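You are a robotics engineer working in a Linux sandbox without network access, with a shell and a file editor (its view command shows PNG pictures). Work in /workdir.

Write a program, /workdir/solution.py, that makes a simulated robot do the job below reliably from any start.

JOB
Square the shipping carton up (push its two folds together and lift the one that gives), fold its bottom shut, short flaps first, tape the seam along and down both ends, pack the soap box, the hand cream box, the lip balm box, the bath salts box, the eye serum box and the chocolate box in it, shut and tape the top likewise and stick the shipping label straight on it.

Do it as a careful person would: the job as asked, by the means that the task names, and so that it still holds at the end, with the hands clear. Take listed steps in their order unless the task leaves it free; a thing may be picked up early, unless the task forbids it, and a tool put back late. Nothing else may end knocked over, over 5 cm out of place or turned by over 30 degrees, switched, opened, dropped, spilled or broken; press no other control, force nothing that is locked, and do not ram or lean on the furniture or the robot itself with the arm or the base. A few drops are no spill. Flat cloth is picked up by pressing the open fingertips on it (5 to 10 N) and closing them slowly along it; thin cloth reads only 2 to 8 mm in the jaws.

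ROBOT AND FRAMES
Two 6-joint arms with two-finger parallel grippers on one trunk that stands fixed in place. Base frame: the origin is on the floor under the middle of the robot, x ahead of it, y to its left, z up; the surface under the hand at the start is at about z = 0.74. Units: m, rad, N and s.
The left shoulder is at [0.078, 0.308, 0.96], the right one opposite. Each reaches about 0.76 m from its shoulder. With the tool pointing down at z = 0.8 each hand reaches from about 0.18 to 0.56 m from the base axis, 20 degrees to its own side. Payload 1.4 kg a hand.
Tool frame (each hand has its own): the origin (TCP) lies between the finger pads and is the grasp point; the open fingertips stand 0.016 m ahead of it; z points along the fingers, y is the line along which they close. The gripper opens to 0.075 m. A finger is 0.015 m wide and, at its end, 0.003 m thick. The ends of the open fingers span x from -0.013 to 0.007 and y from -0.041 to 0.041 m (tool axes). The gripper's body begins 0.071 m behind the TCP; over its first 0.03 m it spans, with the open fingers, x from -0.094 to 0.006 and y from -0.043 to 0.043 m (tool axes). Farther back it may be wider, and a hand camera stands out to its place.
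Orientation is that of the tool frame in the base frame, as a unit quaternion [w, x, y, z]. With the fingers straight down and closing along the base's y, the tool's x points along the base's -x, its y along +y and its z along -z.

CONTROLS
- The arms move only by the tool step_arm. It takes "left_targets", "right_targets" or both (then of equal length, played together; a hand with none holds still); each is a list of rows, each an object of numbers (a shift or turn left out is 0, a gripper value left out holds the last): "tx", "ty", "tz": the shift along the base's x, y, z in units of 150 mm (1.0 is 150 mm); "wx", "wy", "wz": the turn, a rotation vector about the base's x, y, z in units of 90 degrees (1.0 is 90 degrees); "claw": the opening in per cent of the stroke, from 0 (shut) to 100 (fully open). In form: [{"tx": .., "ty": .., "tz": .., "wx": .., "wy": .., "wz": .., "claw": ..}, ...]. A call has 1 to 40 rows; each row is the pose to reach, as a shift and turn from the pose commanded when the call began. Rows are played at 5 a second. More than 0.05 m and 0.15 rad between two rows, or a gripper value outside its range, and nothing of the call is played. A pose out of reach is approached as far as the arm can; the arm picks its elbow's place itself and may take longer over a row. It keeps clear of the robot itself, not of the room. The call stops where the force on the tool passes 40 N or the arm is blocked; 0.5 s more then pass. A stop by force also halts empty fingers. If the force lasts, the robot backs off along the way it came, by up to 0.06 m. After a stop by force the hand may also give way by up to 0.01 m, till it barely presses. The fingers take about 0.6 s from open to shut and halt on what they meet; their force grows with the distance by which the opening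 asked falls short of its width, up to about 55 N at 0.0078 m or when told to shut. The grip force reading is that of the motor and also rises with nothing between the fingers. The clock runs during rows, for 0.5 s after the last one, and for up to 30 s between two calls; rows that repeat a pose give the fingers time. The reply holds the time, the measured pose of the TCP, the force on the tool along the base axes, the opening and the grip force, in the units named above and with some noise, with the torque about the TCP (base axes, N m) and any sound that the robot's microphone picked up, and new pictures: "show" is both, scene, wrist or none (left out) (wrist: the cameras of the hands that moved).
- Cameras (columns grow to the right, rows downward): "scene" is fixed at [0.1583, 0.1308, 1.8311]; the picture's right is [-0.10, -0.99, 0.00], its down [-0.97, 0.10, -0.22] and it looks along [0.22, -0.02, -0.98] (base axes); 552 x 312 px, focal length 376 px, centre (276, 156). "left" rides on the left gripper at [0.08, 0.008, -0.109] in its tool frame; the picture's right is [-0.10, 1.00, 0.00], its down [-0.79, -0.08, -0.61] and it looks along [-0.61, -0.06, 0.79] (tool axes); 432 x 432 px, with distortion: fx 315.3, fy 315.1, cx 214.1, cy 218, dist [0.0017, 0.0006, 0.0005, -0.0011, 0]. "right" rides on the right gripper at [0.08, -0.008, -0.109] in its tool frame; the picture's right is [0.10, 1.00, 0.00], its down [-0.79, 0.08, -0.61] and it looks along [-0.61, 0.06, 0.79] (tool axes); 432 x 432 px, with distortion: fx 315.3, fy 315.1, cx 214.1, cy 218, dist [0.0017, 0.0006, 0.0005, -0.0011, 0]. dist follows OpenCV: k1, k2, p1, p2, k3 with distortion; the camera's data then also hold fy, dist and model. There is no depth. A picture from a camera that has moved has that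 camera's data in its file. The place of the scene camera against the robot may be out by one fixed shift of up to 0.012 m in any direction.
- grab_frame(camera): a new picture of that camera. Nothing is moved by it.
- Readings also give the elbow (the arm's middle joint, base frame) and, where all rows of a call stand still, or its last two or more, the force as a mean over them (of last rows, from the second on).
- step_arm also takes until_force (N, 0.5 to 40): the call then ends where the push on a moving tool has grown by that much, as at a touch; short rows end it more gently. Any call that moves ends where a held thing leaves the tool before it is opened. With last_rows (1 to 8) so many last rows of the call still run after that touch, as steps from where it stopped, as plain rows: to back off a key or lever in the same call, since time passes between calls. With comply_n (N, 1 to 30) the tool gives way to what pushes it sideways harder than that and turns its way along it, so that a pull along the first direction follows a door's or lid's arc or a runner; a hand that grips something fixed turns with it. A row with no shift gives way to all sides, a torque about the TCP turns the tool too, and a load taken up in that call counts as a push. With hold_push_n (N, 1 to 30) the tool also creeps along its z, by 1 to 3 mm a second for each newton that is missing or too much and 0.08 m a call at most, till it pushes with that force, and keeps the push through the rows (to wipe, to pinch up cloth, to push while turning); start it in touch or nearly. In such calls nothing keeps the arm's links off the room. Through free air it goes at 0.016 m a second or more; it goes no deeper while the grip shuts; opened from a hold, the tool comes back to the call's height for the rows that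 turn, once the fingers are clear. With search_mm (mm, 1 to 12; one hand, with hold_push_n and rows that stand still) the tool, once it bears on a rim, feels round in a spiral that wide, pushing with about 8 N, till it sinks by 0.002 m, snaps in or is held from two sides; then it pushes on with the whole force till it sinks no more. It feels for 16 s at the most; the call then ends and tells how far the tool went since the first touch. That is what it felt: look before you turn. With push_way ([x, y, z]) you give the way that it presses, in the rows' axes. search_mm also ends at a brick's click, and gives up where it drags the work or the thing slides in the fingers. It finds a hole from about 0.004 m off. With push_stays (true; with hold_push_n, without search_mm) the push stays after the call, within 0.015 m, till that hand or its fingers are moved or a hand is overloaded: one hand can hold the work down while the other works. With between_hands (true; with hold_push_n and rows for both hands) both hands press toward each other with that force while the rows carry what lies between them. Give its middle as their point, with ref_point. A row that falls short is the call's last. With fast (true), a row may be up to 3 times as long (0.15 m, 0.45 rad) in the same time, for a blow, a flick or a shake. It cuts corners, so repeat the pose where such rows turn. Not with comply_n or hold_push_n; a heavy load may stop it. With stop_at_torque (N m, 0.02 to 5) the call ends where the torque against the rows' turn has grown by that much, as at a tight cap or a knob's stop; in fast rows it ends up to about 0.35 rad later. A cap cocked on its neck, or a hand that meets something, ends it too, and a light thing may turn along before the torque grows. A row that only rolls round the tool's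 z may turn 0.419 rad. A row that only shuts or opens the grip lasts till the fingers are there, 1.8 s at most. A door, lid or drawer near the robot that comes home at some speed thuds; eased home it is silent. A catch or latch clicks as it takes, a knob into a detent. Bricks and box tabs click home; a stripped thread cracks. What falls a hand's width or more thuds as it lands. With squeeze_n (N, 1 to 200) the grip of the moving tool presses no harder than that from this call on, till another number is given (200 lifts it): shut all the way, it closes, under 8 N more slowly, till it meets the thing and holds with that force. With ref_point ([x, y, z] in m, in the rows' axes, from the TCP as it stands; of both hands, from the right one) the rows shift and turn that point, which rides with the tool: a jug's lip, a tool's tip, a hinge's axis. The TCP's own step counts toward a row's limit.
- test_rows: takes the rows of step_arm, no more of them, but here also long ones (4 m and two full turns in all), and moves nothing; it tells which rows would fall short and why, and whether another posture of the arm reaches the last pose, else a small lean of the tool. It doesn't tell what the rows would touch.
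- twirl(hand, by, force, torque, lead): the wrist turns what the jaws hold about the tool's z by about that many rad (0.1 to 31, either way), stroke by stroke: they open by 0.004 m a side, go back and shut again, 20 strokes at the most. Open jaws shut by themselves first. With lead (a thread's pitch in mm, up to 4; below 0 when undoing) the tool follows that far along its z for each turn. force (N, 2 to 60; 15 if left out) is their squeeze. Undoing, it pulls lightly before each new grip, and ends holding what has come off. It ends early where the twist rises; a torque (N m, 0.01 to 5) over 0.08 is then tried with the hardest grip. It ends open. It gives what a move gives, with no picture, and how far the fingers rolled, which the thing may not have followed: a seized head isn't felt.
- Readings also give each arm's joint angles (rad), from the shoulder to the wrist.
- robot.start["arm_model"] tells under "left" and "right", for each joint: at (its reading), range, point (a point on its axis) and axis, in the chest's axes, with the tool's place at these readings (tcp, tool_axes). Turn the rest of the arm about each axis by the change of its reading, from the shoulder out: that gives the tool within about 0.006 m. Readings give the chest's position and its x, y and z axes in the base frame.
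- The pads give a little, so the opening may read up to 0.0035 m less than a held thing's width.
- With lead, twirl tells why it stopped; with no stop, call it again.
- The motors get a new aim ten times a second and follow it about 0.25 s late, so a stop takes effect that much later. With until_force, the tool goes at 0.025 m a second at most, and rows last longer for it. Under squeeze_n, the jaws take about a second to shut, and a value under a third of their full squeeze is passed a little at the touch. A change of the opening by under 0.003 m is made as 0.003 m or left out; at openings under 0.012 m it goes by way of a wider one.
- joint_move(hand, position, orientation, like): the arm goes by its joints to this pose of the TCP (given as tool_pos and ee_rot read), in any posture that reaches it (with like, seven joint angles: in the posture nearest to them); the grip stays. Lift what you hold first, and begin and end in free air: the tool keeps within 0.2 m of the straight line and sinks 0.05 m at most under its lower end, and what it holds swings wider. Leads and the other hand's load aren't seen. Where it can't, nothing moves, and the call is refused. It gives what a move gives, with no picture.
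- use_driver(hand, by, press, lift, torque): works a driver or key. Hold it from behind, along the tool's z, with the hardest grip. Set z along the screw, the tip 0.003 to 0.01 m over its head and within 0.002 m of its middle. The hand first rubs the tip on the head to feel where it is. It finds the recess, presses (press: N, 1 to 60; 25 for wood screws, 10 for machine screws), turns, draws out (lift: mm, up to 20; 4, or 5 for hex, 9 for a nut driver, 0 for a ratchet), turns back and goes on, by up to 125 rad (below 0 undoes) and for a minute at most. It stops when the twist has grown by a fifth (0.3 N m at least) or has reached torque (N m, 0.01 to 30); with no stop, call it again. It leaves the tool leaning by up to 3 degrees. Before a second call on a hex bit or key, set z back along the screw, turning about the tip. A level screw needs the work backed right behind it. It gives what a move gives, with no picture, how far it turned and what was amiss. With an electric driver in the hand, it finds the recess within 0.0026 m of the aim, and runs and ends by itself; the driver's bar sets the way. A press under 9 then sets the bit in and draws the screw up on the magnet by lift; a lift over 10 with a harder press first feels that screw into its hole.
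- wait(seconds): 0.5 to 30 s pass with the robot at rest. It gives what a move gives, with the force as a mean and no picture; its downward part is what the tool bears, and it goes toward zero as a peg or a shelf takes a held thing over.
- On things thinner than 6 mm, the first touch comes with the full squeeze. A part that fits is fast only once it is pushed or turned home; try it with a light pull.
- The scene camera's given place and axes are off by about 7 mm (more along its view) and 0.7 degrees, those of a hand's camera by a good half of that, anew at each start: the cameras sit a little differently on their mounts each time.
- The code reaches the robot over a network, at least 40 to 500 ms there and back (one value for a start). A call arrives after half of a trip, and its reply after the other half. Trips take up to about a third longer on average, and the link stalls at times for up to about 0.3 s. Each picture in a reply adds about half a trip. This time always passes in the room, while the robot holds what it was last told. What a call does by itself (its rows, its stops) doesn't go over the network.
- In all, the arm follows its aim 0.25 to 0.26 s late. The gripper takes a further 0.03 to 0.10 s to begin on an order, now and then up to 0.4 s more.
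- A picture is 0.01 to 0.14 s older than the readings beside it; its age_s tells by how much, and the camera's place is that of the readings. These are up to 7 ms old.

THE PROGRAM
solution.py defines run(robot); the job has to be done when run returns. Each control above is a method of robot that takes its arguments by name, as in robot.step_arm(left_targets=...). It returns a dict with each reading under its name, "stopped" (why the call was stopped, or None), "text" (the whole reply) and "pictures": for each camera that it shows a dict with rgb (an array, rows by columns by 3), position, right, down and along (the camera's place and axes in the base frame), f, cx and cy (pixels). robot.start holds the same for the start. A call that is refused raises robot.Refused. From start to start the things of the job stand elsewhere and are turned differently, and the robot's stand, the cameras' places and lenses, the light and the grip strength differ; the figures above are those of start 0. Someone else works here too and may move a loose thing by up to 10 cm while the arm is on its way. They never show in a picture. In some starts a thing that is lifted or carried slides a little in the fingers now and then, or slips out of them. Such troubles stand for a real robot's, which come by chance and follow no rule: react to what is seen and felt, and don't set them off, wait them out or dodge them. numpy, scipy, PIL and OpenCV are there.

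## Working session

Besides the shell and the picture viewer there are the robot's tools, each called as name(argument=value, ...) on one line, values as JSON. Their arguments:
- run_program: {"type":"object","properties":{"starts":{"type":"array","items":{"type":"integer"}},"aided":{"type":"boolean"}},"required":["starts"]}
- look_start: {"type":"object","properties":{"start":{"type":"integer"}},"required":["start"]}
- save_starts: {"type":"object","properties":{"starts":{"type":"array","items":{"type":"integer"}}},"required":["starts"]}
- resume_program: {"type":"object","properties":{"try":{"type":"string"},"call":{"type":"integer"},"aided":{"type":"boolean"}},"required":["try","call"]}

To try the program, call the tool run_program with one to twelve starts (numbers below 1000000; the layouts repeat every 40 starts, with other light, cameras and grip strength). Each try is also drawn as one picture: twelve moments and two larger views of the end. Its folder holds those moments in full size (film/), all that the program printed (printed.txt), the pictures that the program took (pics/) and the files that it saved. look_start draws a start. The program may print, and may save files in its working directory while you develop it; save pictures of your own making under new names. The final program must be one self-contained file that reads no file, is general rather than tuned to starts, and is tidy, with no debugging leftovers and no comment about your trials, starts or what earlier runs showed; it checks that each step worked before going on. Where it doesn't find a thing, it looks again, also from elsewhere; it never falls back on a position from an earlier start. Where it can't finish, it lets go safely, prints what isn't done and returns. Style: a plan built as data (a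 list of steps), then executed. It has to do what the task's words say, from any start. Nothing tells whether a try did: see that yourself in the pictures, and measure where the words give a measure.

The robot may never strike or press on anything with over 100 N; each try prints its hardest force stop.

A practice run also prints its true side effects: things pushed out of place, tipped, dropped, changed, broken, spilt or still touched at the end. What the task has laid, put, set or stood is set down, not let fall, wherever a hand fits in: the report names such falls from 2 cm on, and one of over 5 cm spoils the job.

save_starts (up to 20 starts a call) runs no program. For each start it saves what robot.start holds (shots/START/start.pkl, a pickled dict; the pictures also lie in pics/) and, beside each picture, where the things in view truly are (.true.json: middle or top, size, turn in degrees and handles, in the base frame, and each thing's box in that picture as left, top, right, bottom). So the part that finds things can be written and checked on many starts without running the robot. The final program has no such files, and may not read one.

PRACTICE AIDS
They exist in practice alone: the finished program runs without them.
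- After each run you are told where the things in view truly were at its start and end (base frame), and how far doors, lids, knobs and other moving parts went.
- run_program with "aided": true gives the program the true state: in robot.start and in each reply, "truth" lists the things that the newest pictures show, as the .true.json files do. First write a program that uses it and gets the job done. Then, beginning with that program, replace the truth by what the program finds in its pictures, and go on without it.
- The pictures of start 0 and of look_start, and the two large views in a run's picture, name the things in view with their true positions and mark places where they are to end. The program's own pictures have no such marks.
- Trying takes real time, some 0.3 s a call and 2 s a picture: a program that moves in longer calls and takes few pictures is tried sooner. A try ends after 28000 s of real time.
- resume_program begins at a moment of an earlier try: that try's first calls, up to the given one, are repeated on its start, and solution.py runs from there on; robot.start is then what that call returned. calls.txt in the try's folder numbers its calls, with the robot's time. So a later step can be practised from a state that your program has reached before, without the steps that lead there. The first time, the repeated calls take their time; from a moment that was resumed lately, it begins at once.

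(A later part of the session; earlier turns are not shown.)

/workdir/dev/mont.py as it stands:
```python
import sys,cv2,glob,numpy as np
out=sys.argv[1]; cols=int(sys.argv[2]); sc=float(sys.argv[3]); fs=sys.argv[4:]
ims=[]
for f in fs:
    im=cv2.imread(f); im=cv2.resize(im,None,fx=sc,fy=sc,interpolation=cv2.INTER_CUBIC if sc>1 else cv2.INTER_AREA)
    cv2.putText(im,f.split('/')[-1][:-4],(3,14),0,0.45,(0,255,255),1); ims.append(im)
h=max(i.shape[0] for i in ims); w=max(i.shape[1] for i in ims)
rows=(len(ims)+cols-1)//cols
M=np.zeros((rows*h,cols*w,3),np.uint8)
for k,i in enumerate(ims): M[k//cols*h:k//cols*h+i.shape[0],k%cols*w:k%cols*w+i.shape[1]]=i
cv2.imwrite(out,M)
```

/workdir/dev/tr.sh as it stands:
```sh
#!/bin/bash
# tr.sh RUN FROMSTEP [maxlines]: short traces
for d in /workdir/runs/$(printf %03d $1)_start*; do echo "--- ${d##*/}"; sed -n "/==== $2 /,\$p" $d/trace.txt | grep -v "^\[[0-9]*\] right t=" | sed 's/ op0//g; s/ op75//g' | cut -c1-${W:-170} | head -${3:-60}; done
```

```bash
cd /workdir; W=230 bash dev/tr.sh 80 23 50 | cut -c1-200; cd runs/080_start13; python3 /workdir/dev/mont.py /tmp/m.png 3 0.8 film/0[89]*.png film/1*.png $(ls pics/*_left.png | tail -7 | head -2)
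```

```text
--- 080_start13
==== 23 fold the short top flaps
[260] t=607 | l [0.381 0.248 0.915] e[-2 -1 -1] r1 F[1 0 0] | r [ 0.444 -0.135  0.916] e[-3  1 -0] r0 F[-3  1 -2] 
[261] t=611 | l [0.384 0.182 0.886] e[ -7 -12   3] r4 F[ 0  1 -1] | r [ 0.426 -0.068  0.885] e[-11  13   1] r4 F[ 0 -0 -2] 
[262] t=614 | l [0.396 0.125 0.815] e[-7  2  6] r1 F[-0 -1  7] | r [ 0.419 -0.021  0.802] e[ -6 -11  -7] r2 F[-1  2  4] 
[264] t=630 | l [0.385 0.223 0.939] e[-1  1 -3] r1 F[-1 -1 -1] | r [ 0.44  -0.109  0.935] e[-1  0 -7] r1 F[ 2  1 -1] 
[265] t=636 | l [0.27  0.172 1.036] e[-0 -1  0] r1 F[ 1 -0  0] | r [ 0.264 -0.066  1.026] e[ 1  1 -1] r1 F[ 0  1 -1] 
[266] left t=636 C[0.338, 0.044, 0.79] y100 t90 in[0.414, 0.057, 0.748] label[0.47, -0.41, 0.815] y-90.0 t0 Bt-1.5 Fb90 Ft1.1 Lt81.6 Lw90.9 Rb89.7 Rt68.8 Rw90.9
    fit [ 0.413  0.053  9.594 -1.703 88.923 85.172  2.379 -0.831] share 0.77 n 229
    fit [  0.413   0.053   9.637  -1.745  88.799 -30.754   2.346  -0.527] share 0.79 n 220
    fit [  0.412   0.06    9.1    -0.115 -26.514  85.791   2.659  -1.069] share 0.81 n 236
    fit [  0.413   0.055   9.61   -0.149 -26.819 -30.634   2.343  -0.723] share 0.74 n 194
==== 24 fold the long top flaps
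[268] t=641 | l [0.484 0.238 0.95 ] e[-4 -0  2] r0 F[-4 -1 -2] | r [ 0.339 -0.133  0.949] e[ 1 -1  1] r1 F[-2  1 -0] 
[269] t=646 | l [0.513 0.089 0.899] e[31 24  1] r8 F[ 3  5 -2] | r [0.367 0.025 0.849] e[-19 -23  -3] r6 F[-13 -11  20] GIVE5 
[271] t=653 | l [0.52  0.076 0.903] e[8 7 5] r3 F[2 1 1] | r [0.358 0.042 0.891] e[-2 -1 -5] r2 F[ 1  0 -1] 
[272] t=658 | l [0.503 0.059 0.929] e[11  3 10] r3 F[2 1 2] | r [0.324 0.038 0.819] e[-8 -1 -1] r18 F[-5 -3  2] GIVE23 
[273] NOTE ['stopped in row 19 (left hand): the arm was blocked (hand on something outside); the commanded pose is now the measured one']
[273] t=663 | l [0.507 0.075 0.909] e[74 29 62] r21 F[-1 -0  2] | r [0.333 0.032 0.818] e[ 1 -7 -2] r17 F[-1 -2  1] GIVE17 stopped in row 19 (left hand): the arm was blocked (hand on something outside
[275] t=672 | l [0.472 0.053 0.922] e[19  4 17] r5 F[2 3 3] | r [0.301 0.027 0.837] e[-10  -9 -13] r20 F[ 1  0 -3] GIVE23 
[276] t=675 | l [0.502 0.061 0.922] e[10  6  3] r2 F[4 2 2] | r [0.341 0.056 0.854] e[10 17 34] r13 F[-9 -6 12] GIVE23 
[277] NOTE ['stopped in row 19 (left hand): the arm was blocked (hand on something outside); the commanded pose is now the measured one']
[277] t=680 | l [0.523 0.068 0.905] e[90 22 58] r22 F[0 0 1] | r [0.327 0.063 0.858] e[-4 24 38] r15 F[-2 -2  3] GIVE17 stopped in row 19 (left hand): the arm was blocked (hand on something outside); 
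[279] t=689 | l [0.474 0.057 0.919] e[22  8 14] r6 F[3 2 2] | r [0.314 0.042 0.855] e[2 7 5] r15 F[1 1 1] GIVE23 
[280] t=692 | l [0.502 0.061 0.923] e[10  5  4] r2 F[4 2 2] | r [0.341 0.055 0.855] e[ 9 17 35] r13 F[-9 -5 10] GIVE23 
[281] NOTE ['stopped in row 18 (left hand): the arm was blocked (hand on something outside); the commanded pose is now the measured one']
[281] t=696 | l [0.525 0.067 0.908] e[92 21 61] r29 F[-4  3  4] | r [0.321 0.064 0.858] e[-10  25  38] r15 F[-1  1  0] GIVE17 stopped in row 18 (left hand): the arm was blocked (hand on something outs
[283] t=706 | l [0.477 0.053 0.923] e[24  4 18] r5 F[7 1 2] | r [0.316 0.039 0.852] e[5 4 2] r15 F[-1  0  2] GIVE23 
[284] t=707 | l [0.447 0.165 0.941] e[-15  -6 -15] r6 F[ 0 -0 -1] | r [0.308 0.03  0.912] e[ 6 -3 -8] r3 F[ 1  1 -1] GIVE10 
[285] t=713 | l [0.255 0.159 1.023] e[-13 -10 -12] r6 F[1 0 1] op74 | r [ 0.27  -0.073  1.02 ] e[ 8 -2 -7] r3 F[ 1  0 -0] 
[286] left t=713 C[0.315, 0.025, 0.79] y127 t90 label[0.47, -0.41, 0.815] y-90.0 t0 Bt1.5 Bw89.3 Ft1.5 Lt81.3 Lw90.7 Rb89.7 Rt68.6 Rw90.7
    fit [ 0.384  0.08  43.738 -5.628 85.241 81.231 50.272 50.047] share 0.30 n 110
    fit [ 0.384  0.079 43.613 -5.414 86.044 79.529 50.501  0.27 ] share 0.42 n 143
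    fit [ 0.375  0.075 36.748 -0.297 85.172 85.242  5.474 49.993] share 0.56 n 188
    fit [ 0.375  0.075 36.86  -0.106 85.365 85.36   5.373  0.843] share 0.73 n 236
PRINT fold the long top flaps: a long flap did not go down
PRINT FAILED 24 fold the long top flaps
[288] t=718 | r [ 0.403 -0.421  0.896] e[ 8 -2 -3] r3 F[-0  1  0] 
[290] t=723 | r [ 0.451 -0.327  0.832] e[11 -6  4] r3 F[-2 -3  3] 
[292] t=726 | r [ 0.454 -0.348  0.827] e[ 9 -2 -5] r2 F[-1 -1  0] 
[294] t=731 | l [0.212 0.186 1.019] e[-13 -10 -11] r6 F[ 0 -0  1] op74 | r [ 0.23  -0.056  1.019] e[ 9 -1 -3] r2 F[0 1 2] 
[295] left t=731 C[0.315, 0.025, 0.79] y127 t90 label[0.47, -0.41, 0.815] y-90.0 t0 Bt1.5 Bw89.3 Fb90 Ft1.5 Lt81.3 Lw90.7 Rb89.7 Rt68.6 Rw90.7
    fit [ 0.375  0.073 37.032 -2.62  85.149 85.52   4.758  1.736] share 0.78 n 248
```

View /tmp/m.png

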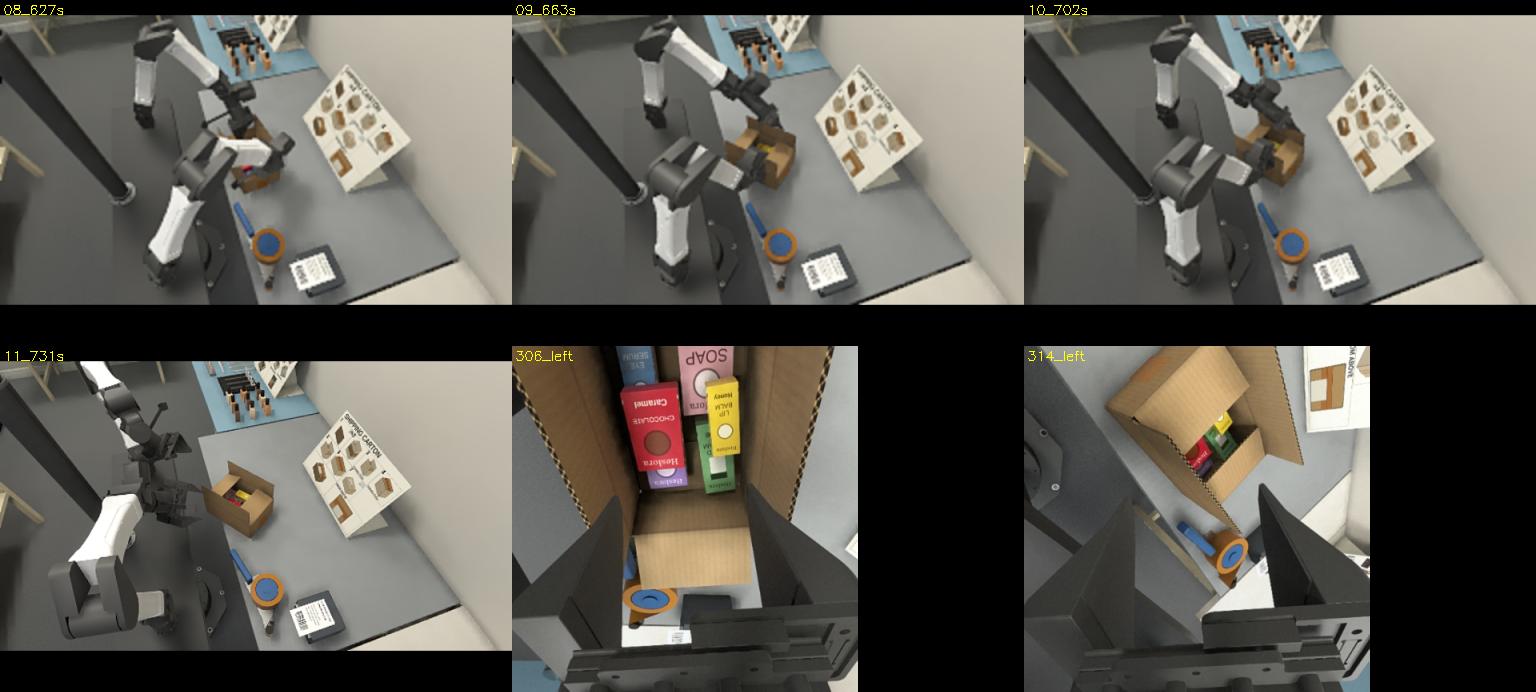

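```bash
cd /workdir; wc -l src/*.py
```

```text
  108 src/a_base.py
  292 src/b_rig.py
  227 src/c_vision.py
  167 src/d_things.py
  128 src/e_job.py
  243 src/f_fold.py
  183 src/g_tape.py
   50 src/h_turn.py
  164 src/i_pack.py
   71 src/y_plan.py
   77 src/z_dev.py
 1710 total
```

```bash
cd /workdir; cat src/a_base.py src/b_rig.py
```

```text
"""Make up a shipping carton, pack it, tape it and label it, with two arms.

The arms' readings are off by some degrees, so the program first calibrates each arm
against the flat carton and then plans in true coordinates.  The joints are springs of
known stiffness: a force is exerted by commanding a pose beyond the one to stand at.
Things are found by fitting their known shapes to the hand cameras' pictures.

Lengths are in metres, forces in newtons, joint angles in radians, all other angles in degrees.
"""
import itertools
import math
from collections import namedtuple

import cv2
import numpy as np
from scipy.optimize import least_squares
from scipy.spatial.transform import Rotation

HANDS = ("left", "right")
SIDE = {"left": 1, "right": -1}
TABLE = 0.74


class Trouble(Exception):
    """A step did not go as it should."""


# ---------------------------------------------------------------- geometry

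def V(*values):
    return np.array(values, float)


def unit(v):
    return v / (np.linalg.norm(v) + 1e-12)


def cosd(angle):
    return math.cos(math.radians(angle))


def sind(angle):
    return math.sin(math.radians(angle))


def wrap(angle, period=360):
    return (angle + period / 2) % period - period / 2


def mix(a, b, share):
    return a + (b - a) * share


def ramp(x, zero, one):
    return np.clip((x - zero) / (one - zero), 0, 1)


def rotation(vector):
    return cv2.Rodrigues(np.array(vector, float))[0]


def rotation_vector(R):
    return Rotation.from_matrix(R).as_rotvec()


def Rx(angle):
    return rotation((math.radians(angle), 0, 0))


def Ry(angle):
    return rotation((0, math.radians(angle), 0))


def Rz(angle):
    return rotation((0, 0, math.radians(angle)))


def frame(z, y):
    """Axes with this z, and with y as near to the given one as can be."""
    z = unit(z)
    y = unit(y - z * (y @ z))
    return np.stack([np.cross(y, z), y, z], 1)


ZERO, UP = V(0, 0, 0), V(0, 0, 1)
DOWN = Ry(180)


class Place(namedtuple("Place", "x y yaw raised", defaults=[0.0])):
    """Where a thing stands; called with a point in the thing's own axes, it gives that point."""

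    def __call__(self, x=0.0, y=0.0, z=0.0):
        return self.carry(V(x, y, z))

    @property
    def axes(self):
        return Rz(self.yaw)

    def carry(self, points):
        return points @ self.axes.T + V(self.x, self.y, self.raised)

    def towards(self, other, share):
        return Place(*mix(V(*self), V(*other), share))

    def distance(self, other):
        return math.hypot(self.x - other.x, self.y - other.y)


# ---------------------------------------------------------------- the arms

SHOULDER_OUT, UPPER_ARM, FOREARM, ELBOW_ZERO = 0.02, 0.264, 0.2523, -0.240
WRIST, TOOL_AHEAD, TOOL_ASIDE = 0.074, 0.1664, 0.044
LOWEST = V(-2.571, -1.524, 0.5, -1.524, 0.047, -2.047)
HIGHEST = V(3.007, 2.047, 3.042, 1.524, 3.095, 2.047)
STIFFNESS = V(80, 80, 80, 10, 10, 10)
TIP = V(0, 0, 0.016)
STROKE = 0.075
CAMERA_EDGE = np.array([(0.1, y, z) for y in (-0.02, 0.02) for z in (-0.1, -0.135)])
HOME = V(0.55, -0.55, 1.85, 1.5, 1.57, 0)
AHEAD = V(0, 0.15, 1.8, 1.19, 1.57, 0)
# How far the joint zeros, the base (shift, turn) and the camera (shift, turn) may be off.
ERROR_SPREAD = np.repeat([0.014, 0.05, 0.015, 0.006, 0.005, 0.006], 3)


class Aim(namedtuple("Aim", "position R ref wrench claw")):
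    """A pose of the TCP, the tool point that matters, the wrench to exert, and the opening."""

    @property
    def point(self):
        return self.position + self.R @ self.ref

    def shifted(self, by):
        return self._replace(position=self.position + by)

    def towards(self, other, share):
        R = rotation(rotation_vector(other.R @ self.R.T) * share) @ self.R
        point = mix(self.position + self.R @ other.ref, other.point, share)
        return other._replace(position=point - R @ other.ref, R=R, wrench=mix(self.wrench, other.wrench, share))


def aim(point, R, force=ZERO, ref=TIP, claw=None):
    """The tool point ref stands at this point and pushes with this force."""
    return Aim(point - R @ ref, R, ref, np.r_[force, np.cross(R @ ref, force)], claw)


def clear_of_shelf(target):
    """The same aim, pitched back as far as the camera needs to miss the shelf that carries the arms."""
    point, R = target.point, target.R
    for _ in range(40):
        corners = point + (CAMERA_EDGE - target.ref) @ R.T
        if not ((corners[:, 0] < 0.19) & (corners[:, 2] < 0.905)).any():
            break
        R = Ry(1) @ R
    return target._replace(position=point - R @ target.ref, R=R)


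class Arm:
    """One arm's geometry, and how far its readings are off."""

    def __init__(self, name):
        self.name, self.side = name, SIDE[name]
        self.base = V(0.06, 0.3 * self.side, 0.9602)
        self.error = np.zeros(len(ERROR_SPREAD))
        self.camera = V(0.08, 0.008 * self.side, -0.109)
        self.sight = unit(V(-0.33, 0, 0.94))
        self.shade = None

    def chain(self, q):
        """The pose that these readings claim, and each joint's axis with a point on it."""
        heading, bend, roll = -self.side * q[0], self.side * (q[4] - math.pi / 2), -self.side * q[5]
        out = V(math.cos(heading), math.sin(heading), 0)
        across = V(-out[1], out[0], 0)

        def link(angle):
            return math.sin(angle) * out + math.cos(angle) * UP

        shoulder = self.base + SHOULDER_OUT * out
        elbow = shoulder + UPPER_ARM * link(q[1])
        wrist = elbow + FOREARM * link(q[1] + q[2] + ELBOW_ZERO)
        pitch = q[1] + q[2] + q[3]
        hand = wrist + WRIST * link(pitch)
        x0 = link(pitch + math.pi / 2)
        z = math.cos(bend) * link(pitch) + math.sin(bend) * across
        y0 = math.cos(bend) * across - math.sin(bend) * link(pitch)
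        x, y = math.cos(roll) * x0 + math.sin(roll) * y0, math.cos(roll) * y0 - math.sin(roll) * x0
        axes = [-self.side * UP, across, across, across, -self.side * x0, -self.side * z]
        points = [self.base, shoulder, elbow, wrist, hand, hand]
        return hand + TOOL_AHEAD * z + TOOL_ASIDE * x, np.array([x, y, z]).T, np.array(axes), np.array(points)

    def jacobian(self, q, ref=ZERO):
        p, R, axes, points = self.chain(q + self.error[:6])
        return np.vstack([np.cross(axes, p + R @ ref - points).T, axes.T])

    def pose(self, q, error=None):
        """Where the tool truly is at these readings."""
        error = self.error if error is None else error
        p, R = self.chain(q + error[:6])[:2]
        turn = rotation(error[9:12])
        return self.base + error[6:9] + turn @ (p - self.base), turn @ R

    def joints(self, p, R):
        """The readings at which the tool truly has this pose, whatever the joints' limits."""
        turn = rotation(self.error[9:12]).T
        R = turn @ R
        x, z = R[:, 0], R[:, 2]
        hand = turn @ (p - self.base - self.error[6:9]) - TOOL_AHEAD * z - TOOL_ASIDE * x
        heading = math.atan2(hand[1], hand[0])
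        out = V(math.cos(heading), math.sin(heading), 0)
        bend = math.asin(np.clip(z @ V(-out[1], out[0], 0), -1, 1))
        pitch = (math.atan2(z @ out, z[2]) + 1.14) % (2 * math.pi) - 1.14
        x0 = math.cos(pitch) * out - math.sin(pitch) * UP
        roll = math.atan2(x @ np.cross(z, x0), x @ x0)
        r, h = hand @ out - SHOULDER_OUT - WRIST * math.sin(pitch), hand[2] - WRIST * math.cos(pitch)
        elbow = math.acos(np.clip((r * r + h * h - UPPER_ARM ** 2 - FOREARM ** 2) / (2 * UPPER_ARM * FOREARM), -1, 1))
        q1 = math.atan2(r, h) - math.atan2(FOREARM * math.sin(elbow), UPPER_ARM + FOREARM * math.cos(elbow))
        q2 = elbow - ELBOW_ZERO
        return V(-self.side * heading, q1, q2, pitch - q1 - q2, math.pi / 2 + self.side * bend,
                 -self.side * roll) - self.error[:6]

    def margin(self, target):
        """How far the joints are from their limits at this aim."""
        q = self.joints(target.position, target.R)
        return min((q - LOWEST).min(), (HIGHEST - q).min())

    def solve(self, target):
        """Readings to stand at and to command.  Where a joint or the room runs out, the tool's lean gives way."""
        target = clear_of_shelf(target)
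        q = self.joints(target.position, target.R)
        spring = self.jacobian(np.clip(q, LOWEST, HIGHEST)).T @ target.wrench / STIFFNESS
        low, high = np.maximum(LOWEST, LOWEST - spring), np.minimum(HIGHEST, HIGHEST - spring)
        if ((q < low) | (q > high)).any():
            weights = V(1, 1, 1, 0.025, 0.025, 0.025)

            def misses(at):
                p, R = self.pose(at)
                return weights * np.r_[p + R @ target.ref - target.point, rotation_vector(R @ target.R.T)]

            q = least_squares(misses, np.clip(q, low + 0.001, high - 0.001), bounds=(low, high), ftol=1e-5, max_nfev=30,
                              jac=lambda at: weights[:, None] * self.jacobian(at, target.ref)).x
        return q, q + spring

    def gaze(self, eye, target, roll=0):
        """An aim with the camera near eye, the target in its clear view, and the wrist so rolled."""
        def misses(q):
            p, R = self.pose(q)
            camera = p + R @ self.camera
            return np.r_[camera - eye, unit(target - camera) - R @ self.sight, 0.05 * (q[5] - math.radians(roll))]

        first = V(-self.side * math.atan2(*(target - self.base)[1::-1]), 0, 1.6, 1.2, 1.57, math.radians(roll))
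        q = least_squares(misses, np.clip(first, LOWEST + 0.01, HIGHEST - 0.01), bounds=(LOWEST, HIGHEST), ftol=1e-4).x
        return aim(*self.pose(q), ref=ZERO, claw=STROKE)


class Rig:
    """The robot, moved in true coordinates."""

    def __init__(self, robot):
        self.robot, self.reading = robot, dict(robot.start)
        self.arms = {hand: Arm(hand) for hand in HANDS}
        self.aims, self.commanded = {}, {}
        self.heard = ""
        for hand in HANDS:
            self.forget(hand)

    def take(self, reply):
        self.reading.update(reply)
        self.heard += " ".join(line for line in reply["text"].split("\n") if "heard" in line)
        return reply

    def read_pose(self, hand):
        w, x, y, z = self.reading[hand + "_ee_rot"]
        return V(*self.reading[hand + "_tool_pos"]), Rotation.from_quat([x, y, z, w]).as_matrix()

    def q(self, hand):
        return np.delete(self.reading[hand + "_joint angles"], 2)

    def pose(self, hand):
        return self.arms[hand].pose(self.q(hand))

    def point(self, hand, ref=TIP):
        p, R = self.pose(hand)
        return p + R @ ref

    def opening(self, hand):
        return self.reading[hand + "_opening"]

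    def forget(self, hand):
        """Take the hand to be commanded to where it is, as it is after a stop."""
        self.commanded[hand] = self.read_pose(hand)
        self.aims[hand] = aim(*self.pose(hand), ref=ZERO)

    def play(self, paths, **options):
        """Play one aim a row for each hand.  Returns why the robot stopped, if it did."""
        poses = {hand: [self.commanded[hand] + (self.aims[hand],)] for hand in paths}
        for targets in zip(*paths.values()):
            new = {hand: self.arms[hand].chain(self.arms[hand].solve(target)[1])[:2] + (target,)
                   for hand, target in zip(paths, targets)}
            legs = {hand: (poses[hand][-1], new[hand][0] - poses[hand][-1][0],
                           rotation_vector(new[hand][1] @ poses[hand][-1][1].T)) for hand in paths}
            count = max(max(1, math.ceil(np.linalg.norm(shift) / 0.048), math.ceil(np.linalg.norm(turn) / 0.145))
                        for _, shift, turn in legs.values())
            for hand, ((p, R, _), shift, turn) in legs.items():
                poses[hand] += [(p + shift * k / count, rotation(turn * k / count) @ R, new[hand][2])
                                for k in range(1, count + 1)]
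        for first, last in calls([sum(np.linalg.norm(pose[2].wrench) for pose in row) for row in zip(*poses.values())]):
            rows = {hand + "_targets": [self.row(hand, *pose) for pose in poses[hand][first:last + 1]] for hand in paths}
            reply = self.take(self.robot.step_arm(**rows, **options))
            if reply["stopped"] or "out of reach" in reply["text"]:
                for hand in HANDS:
                    self.forget(hand)
                return reply["stopped"] or "out of reach"
            for hand in paths:
                p, R, target = poses[hand][last]
                self.commanded[hand], self.aims[hand] = (p, R), target._replace(claw=None)
        return None

    def row(self, hand, p, R, target):
        p0, R0 = self.commanded[hand]
        values = np.r_[(p - p0) / 0.15, rotation_vector(R @ R0.T) / (math.pi / 2)]
        row = dict(zip(("tx", "ty", "tz", "wx", "wy", "wz"), map(float, values)))
        if target.claw is not None:
            row["claw"] = float(np.clip(100 * target.claw / STROKE, 0, 100))
        return row

    def move(self, *stages, step=0.012, may_stop=False, **options):
        """Take the hands in straight lines through stages: dicts of an aim for each hand.

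        A stage may set its own "step" (metres a row) and "hold" (rows to stay there).
        """
        hands = [hand for hand in HANDS if any(hand in stage for stage in stages)]
        now, paths = dict(self.aims), {hand: [] for hand in hands}
        for stage in stages:
            goal = {hand: stage.get(hand, now[hand]) for hand in hands}
            count = max(rows_between(now[hand], goal[hand], stage.get("step", step)) for hand in hands)
            for hand in hands:
                paths[hand] += [now[hand].towards(goal[hand], k / count) for k in range(1, count + 1)]
                paths[hand] += [goal[hand]] * stage.get("hold", 0)
            now.update(goal)
        stopped = self.play(paths, **options)
        if stopped and not may_stop:
            raise Trouble(f"the move was stopped: {stopped}")
        return stopped

    def go(self, hand, *targets, **options):
        return self.move(*({hand: target} for target in targets), **options)

    def swing(self, **goals):
        """Take the hands through free air by turning their joints evenly."""
        ends = {hand: [self.arms[hand].solve(target)[0] for target in (self.aims[hand], goal)]
                for hand, goal in goals.items()}
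        count = max(1 + int(np.abs(last - first).max() / 0.09) for first, last in ends.values())
        paths = {}
        for hand, goal in goals.items():
            paths[hand] = []
            for share in np.arange(1, count) / count:
                p, R = self.arms[hand].pose(mix(*ends[hand], share))
                paths[hand].append(self.aims[hand].towards(goal, share)._replace(position=p, R=R))
            paths[hand].append(goal)
        stopped = self.play(paths)
        if stopped:
            raise Trouble(f"the move was stopped: {stopped}")

    def grip(self, hand, opening, **options):
        self.move({hand: self.aims[hand]._replace(claw=opening), "hold": 2}, **options)

    def settle(self, **targets):
        """Correct the commands by what the hands trail, so that they stand at these aims, unless something holds them off."""
        for _ in range(2):
            misses = {hand: target.point - self.point(hand, target.ref) for hand, target in targets.items()}
            if 0.0015 < max(map(np.linalg.norm, misses.values())) < 0.01:
                self.move({hand: self.aims[hand].shifted(miss) for hand, miss in misses.items()})

    def wait(self, seconds):
        self.take(self.robot.wait(seconds=seconds))

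    def home(self, hand):
        return aim(*self.arms[hand].pose(HOME), ref=ZERO, claw=STROKE)

    def view(self, hand):
        picture = self.take(self.robot.grab_frame(camera=hand))["pictures"][hand]
        return View(picture, self.arms[hand], self.q(hand), self.read_pose(hand))


def calls(loads):
    """First and last row of each call.  A call that ends under a heavy load counts as blocked, so cut at light ones."""
    first = 1
    while first < len(loads):
        last = len(loads) - 1
        if last - first >= 40:
            last = min(range(first + 39, first + 9, -1), key=lambda row: max(loads[row], 8))
        yield first, last
        first = last + 1


def rows_between(a, b, step):
    way = np.linalg.norm(b.point - a.position - a.R @ b.ref)
    turn = np.linalg.norm(rotation_vector(b.R @ a.R.T))
    return max(1, math.ceil(way / step), math.ceil(turn / 0.12), math.ceil(np.linalg.norm((b.wrench - a.wrench)[:3]) / 4))
```

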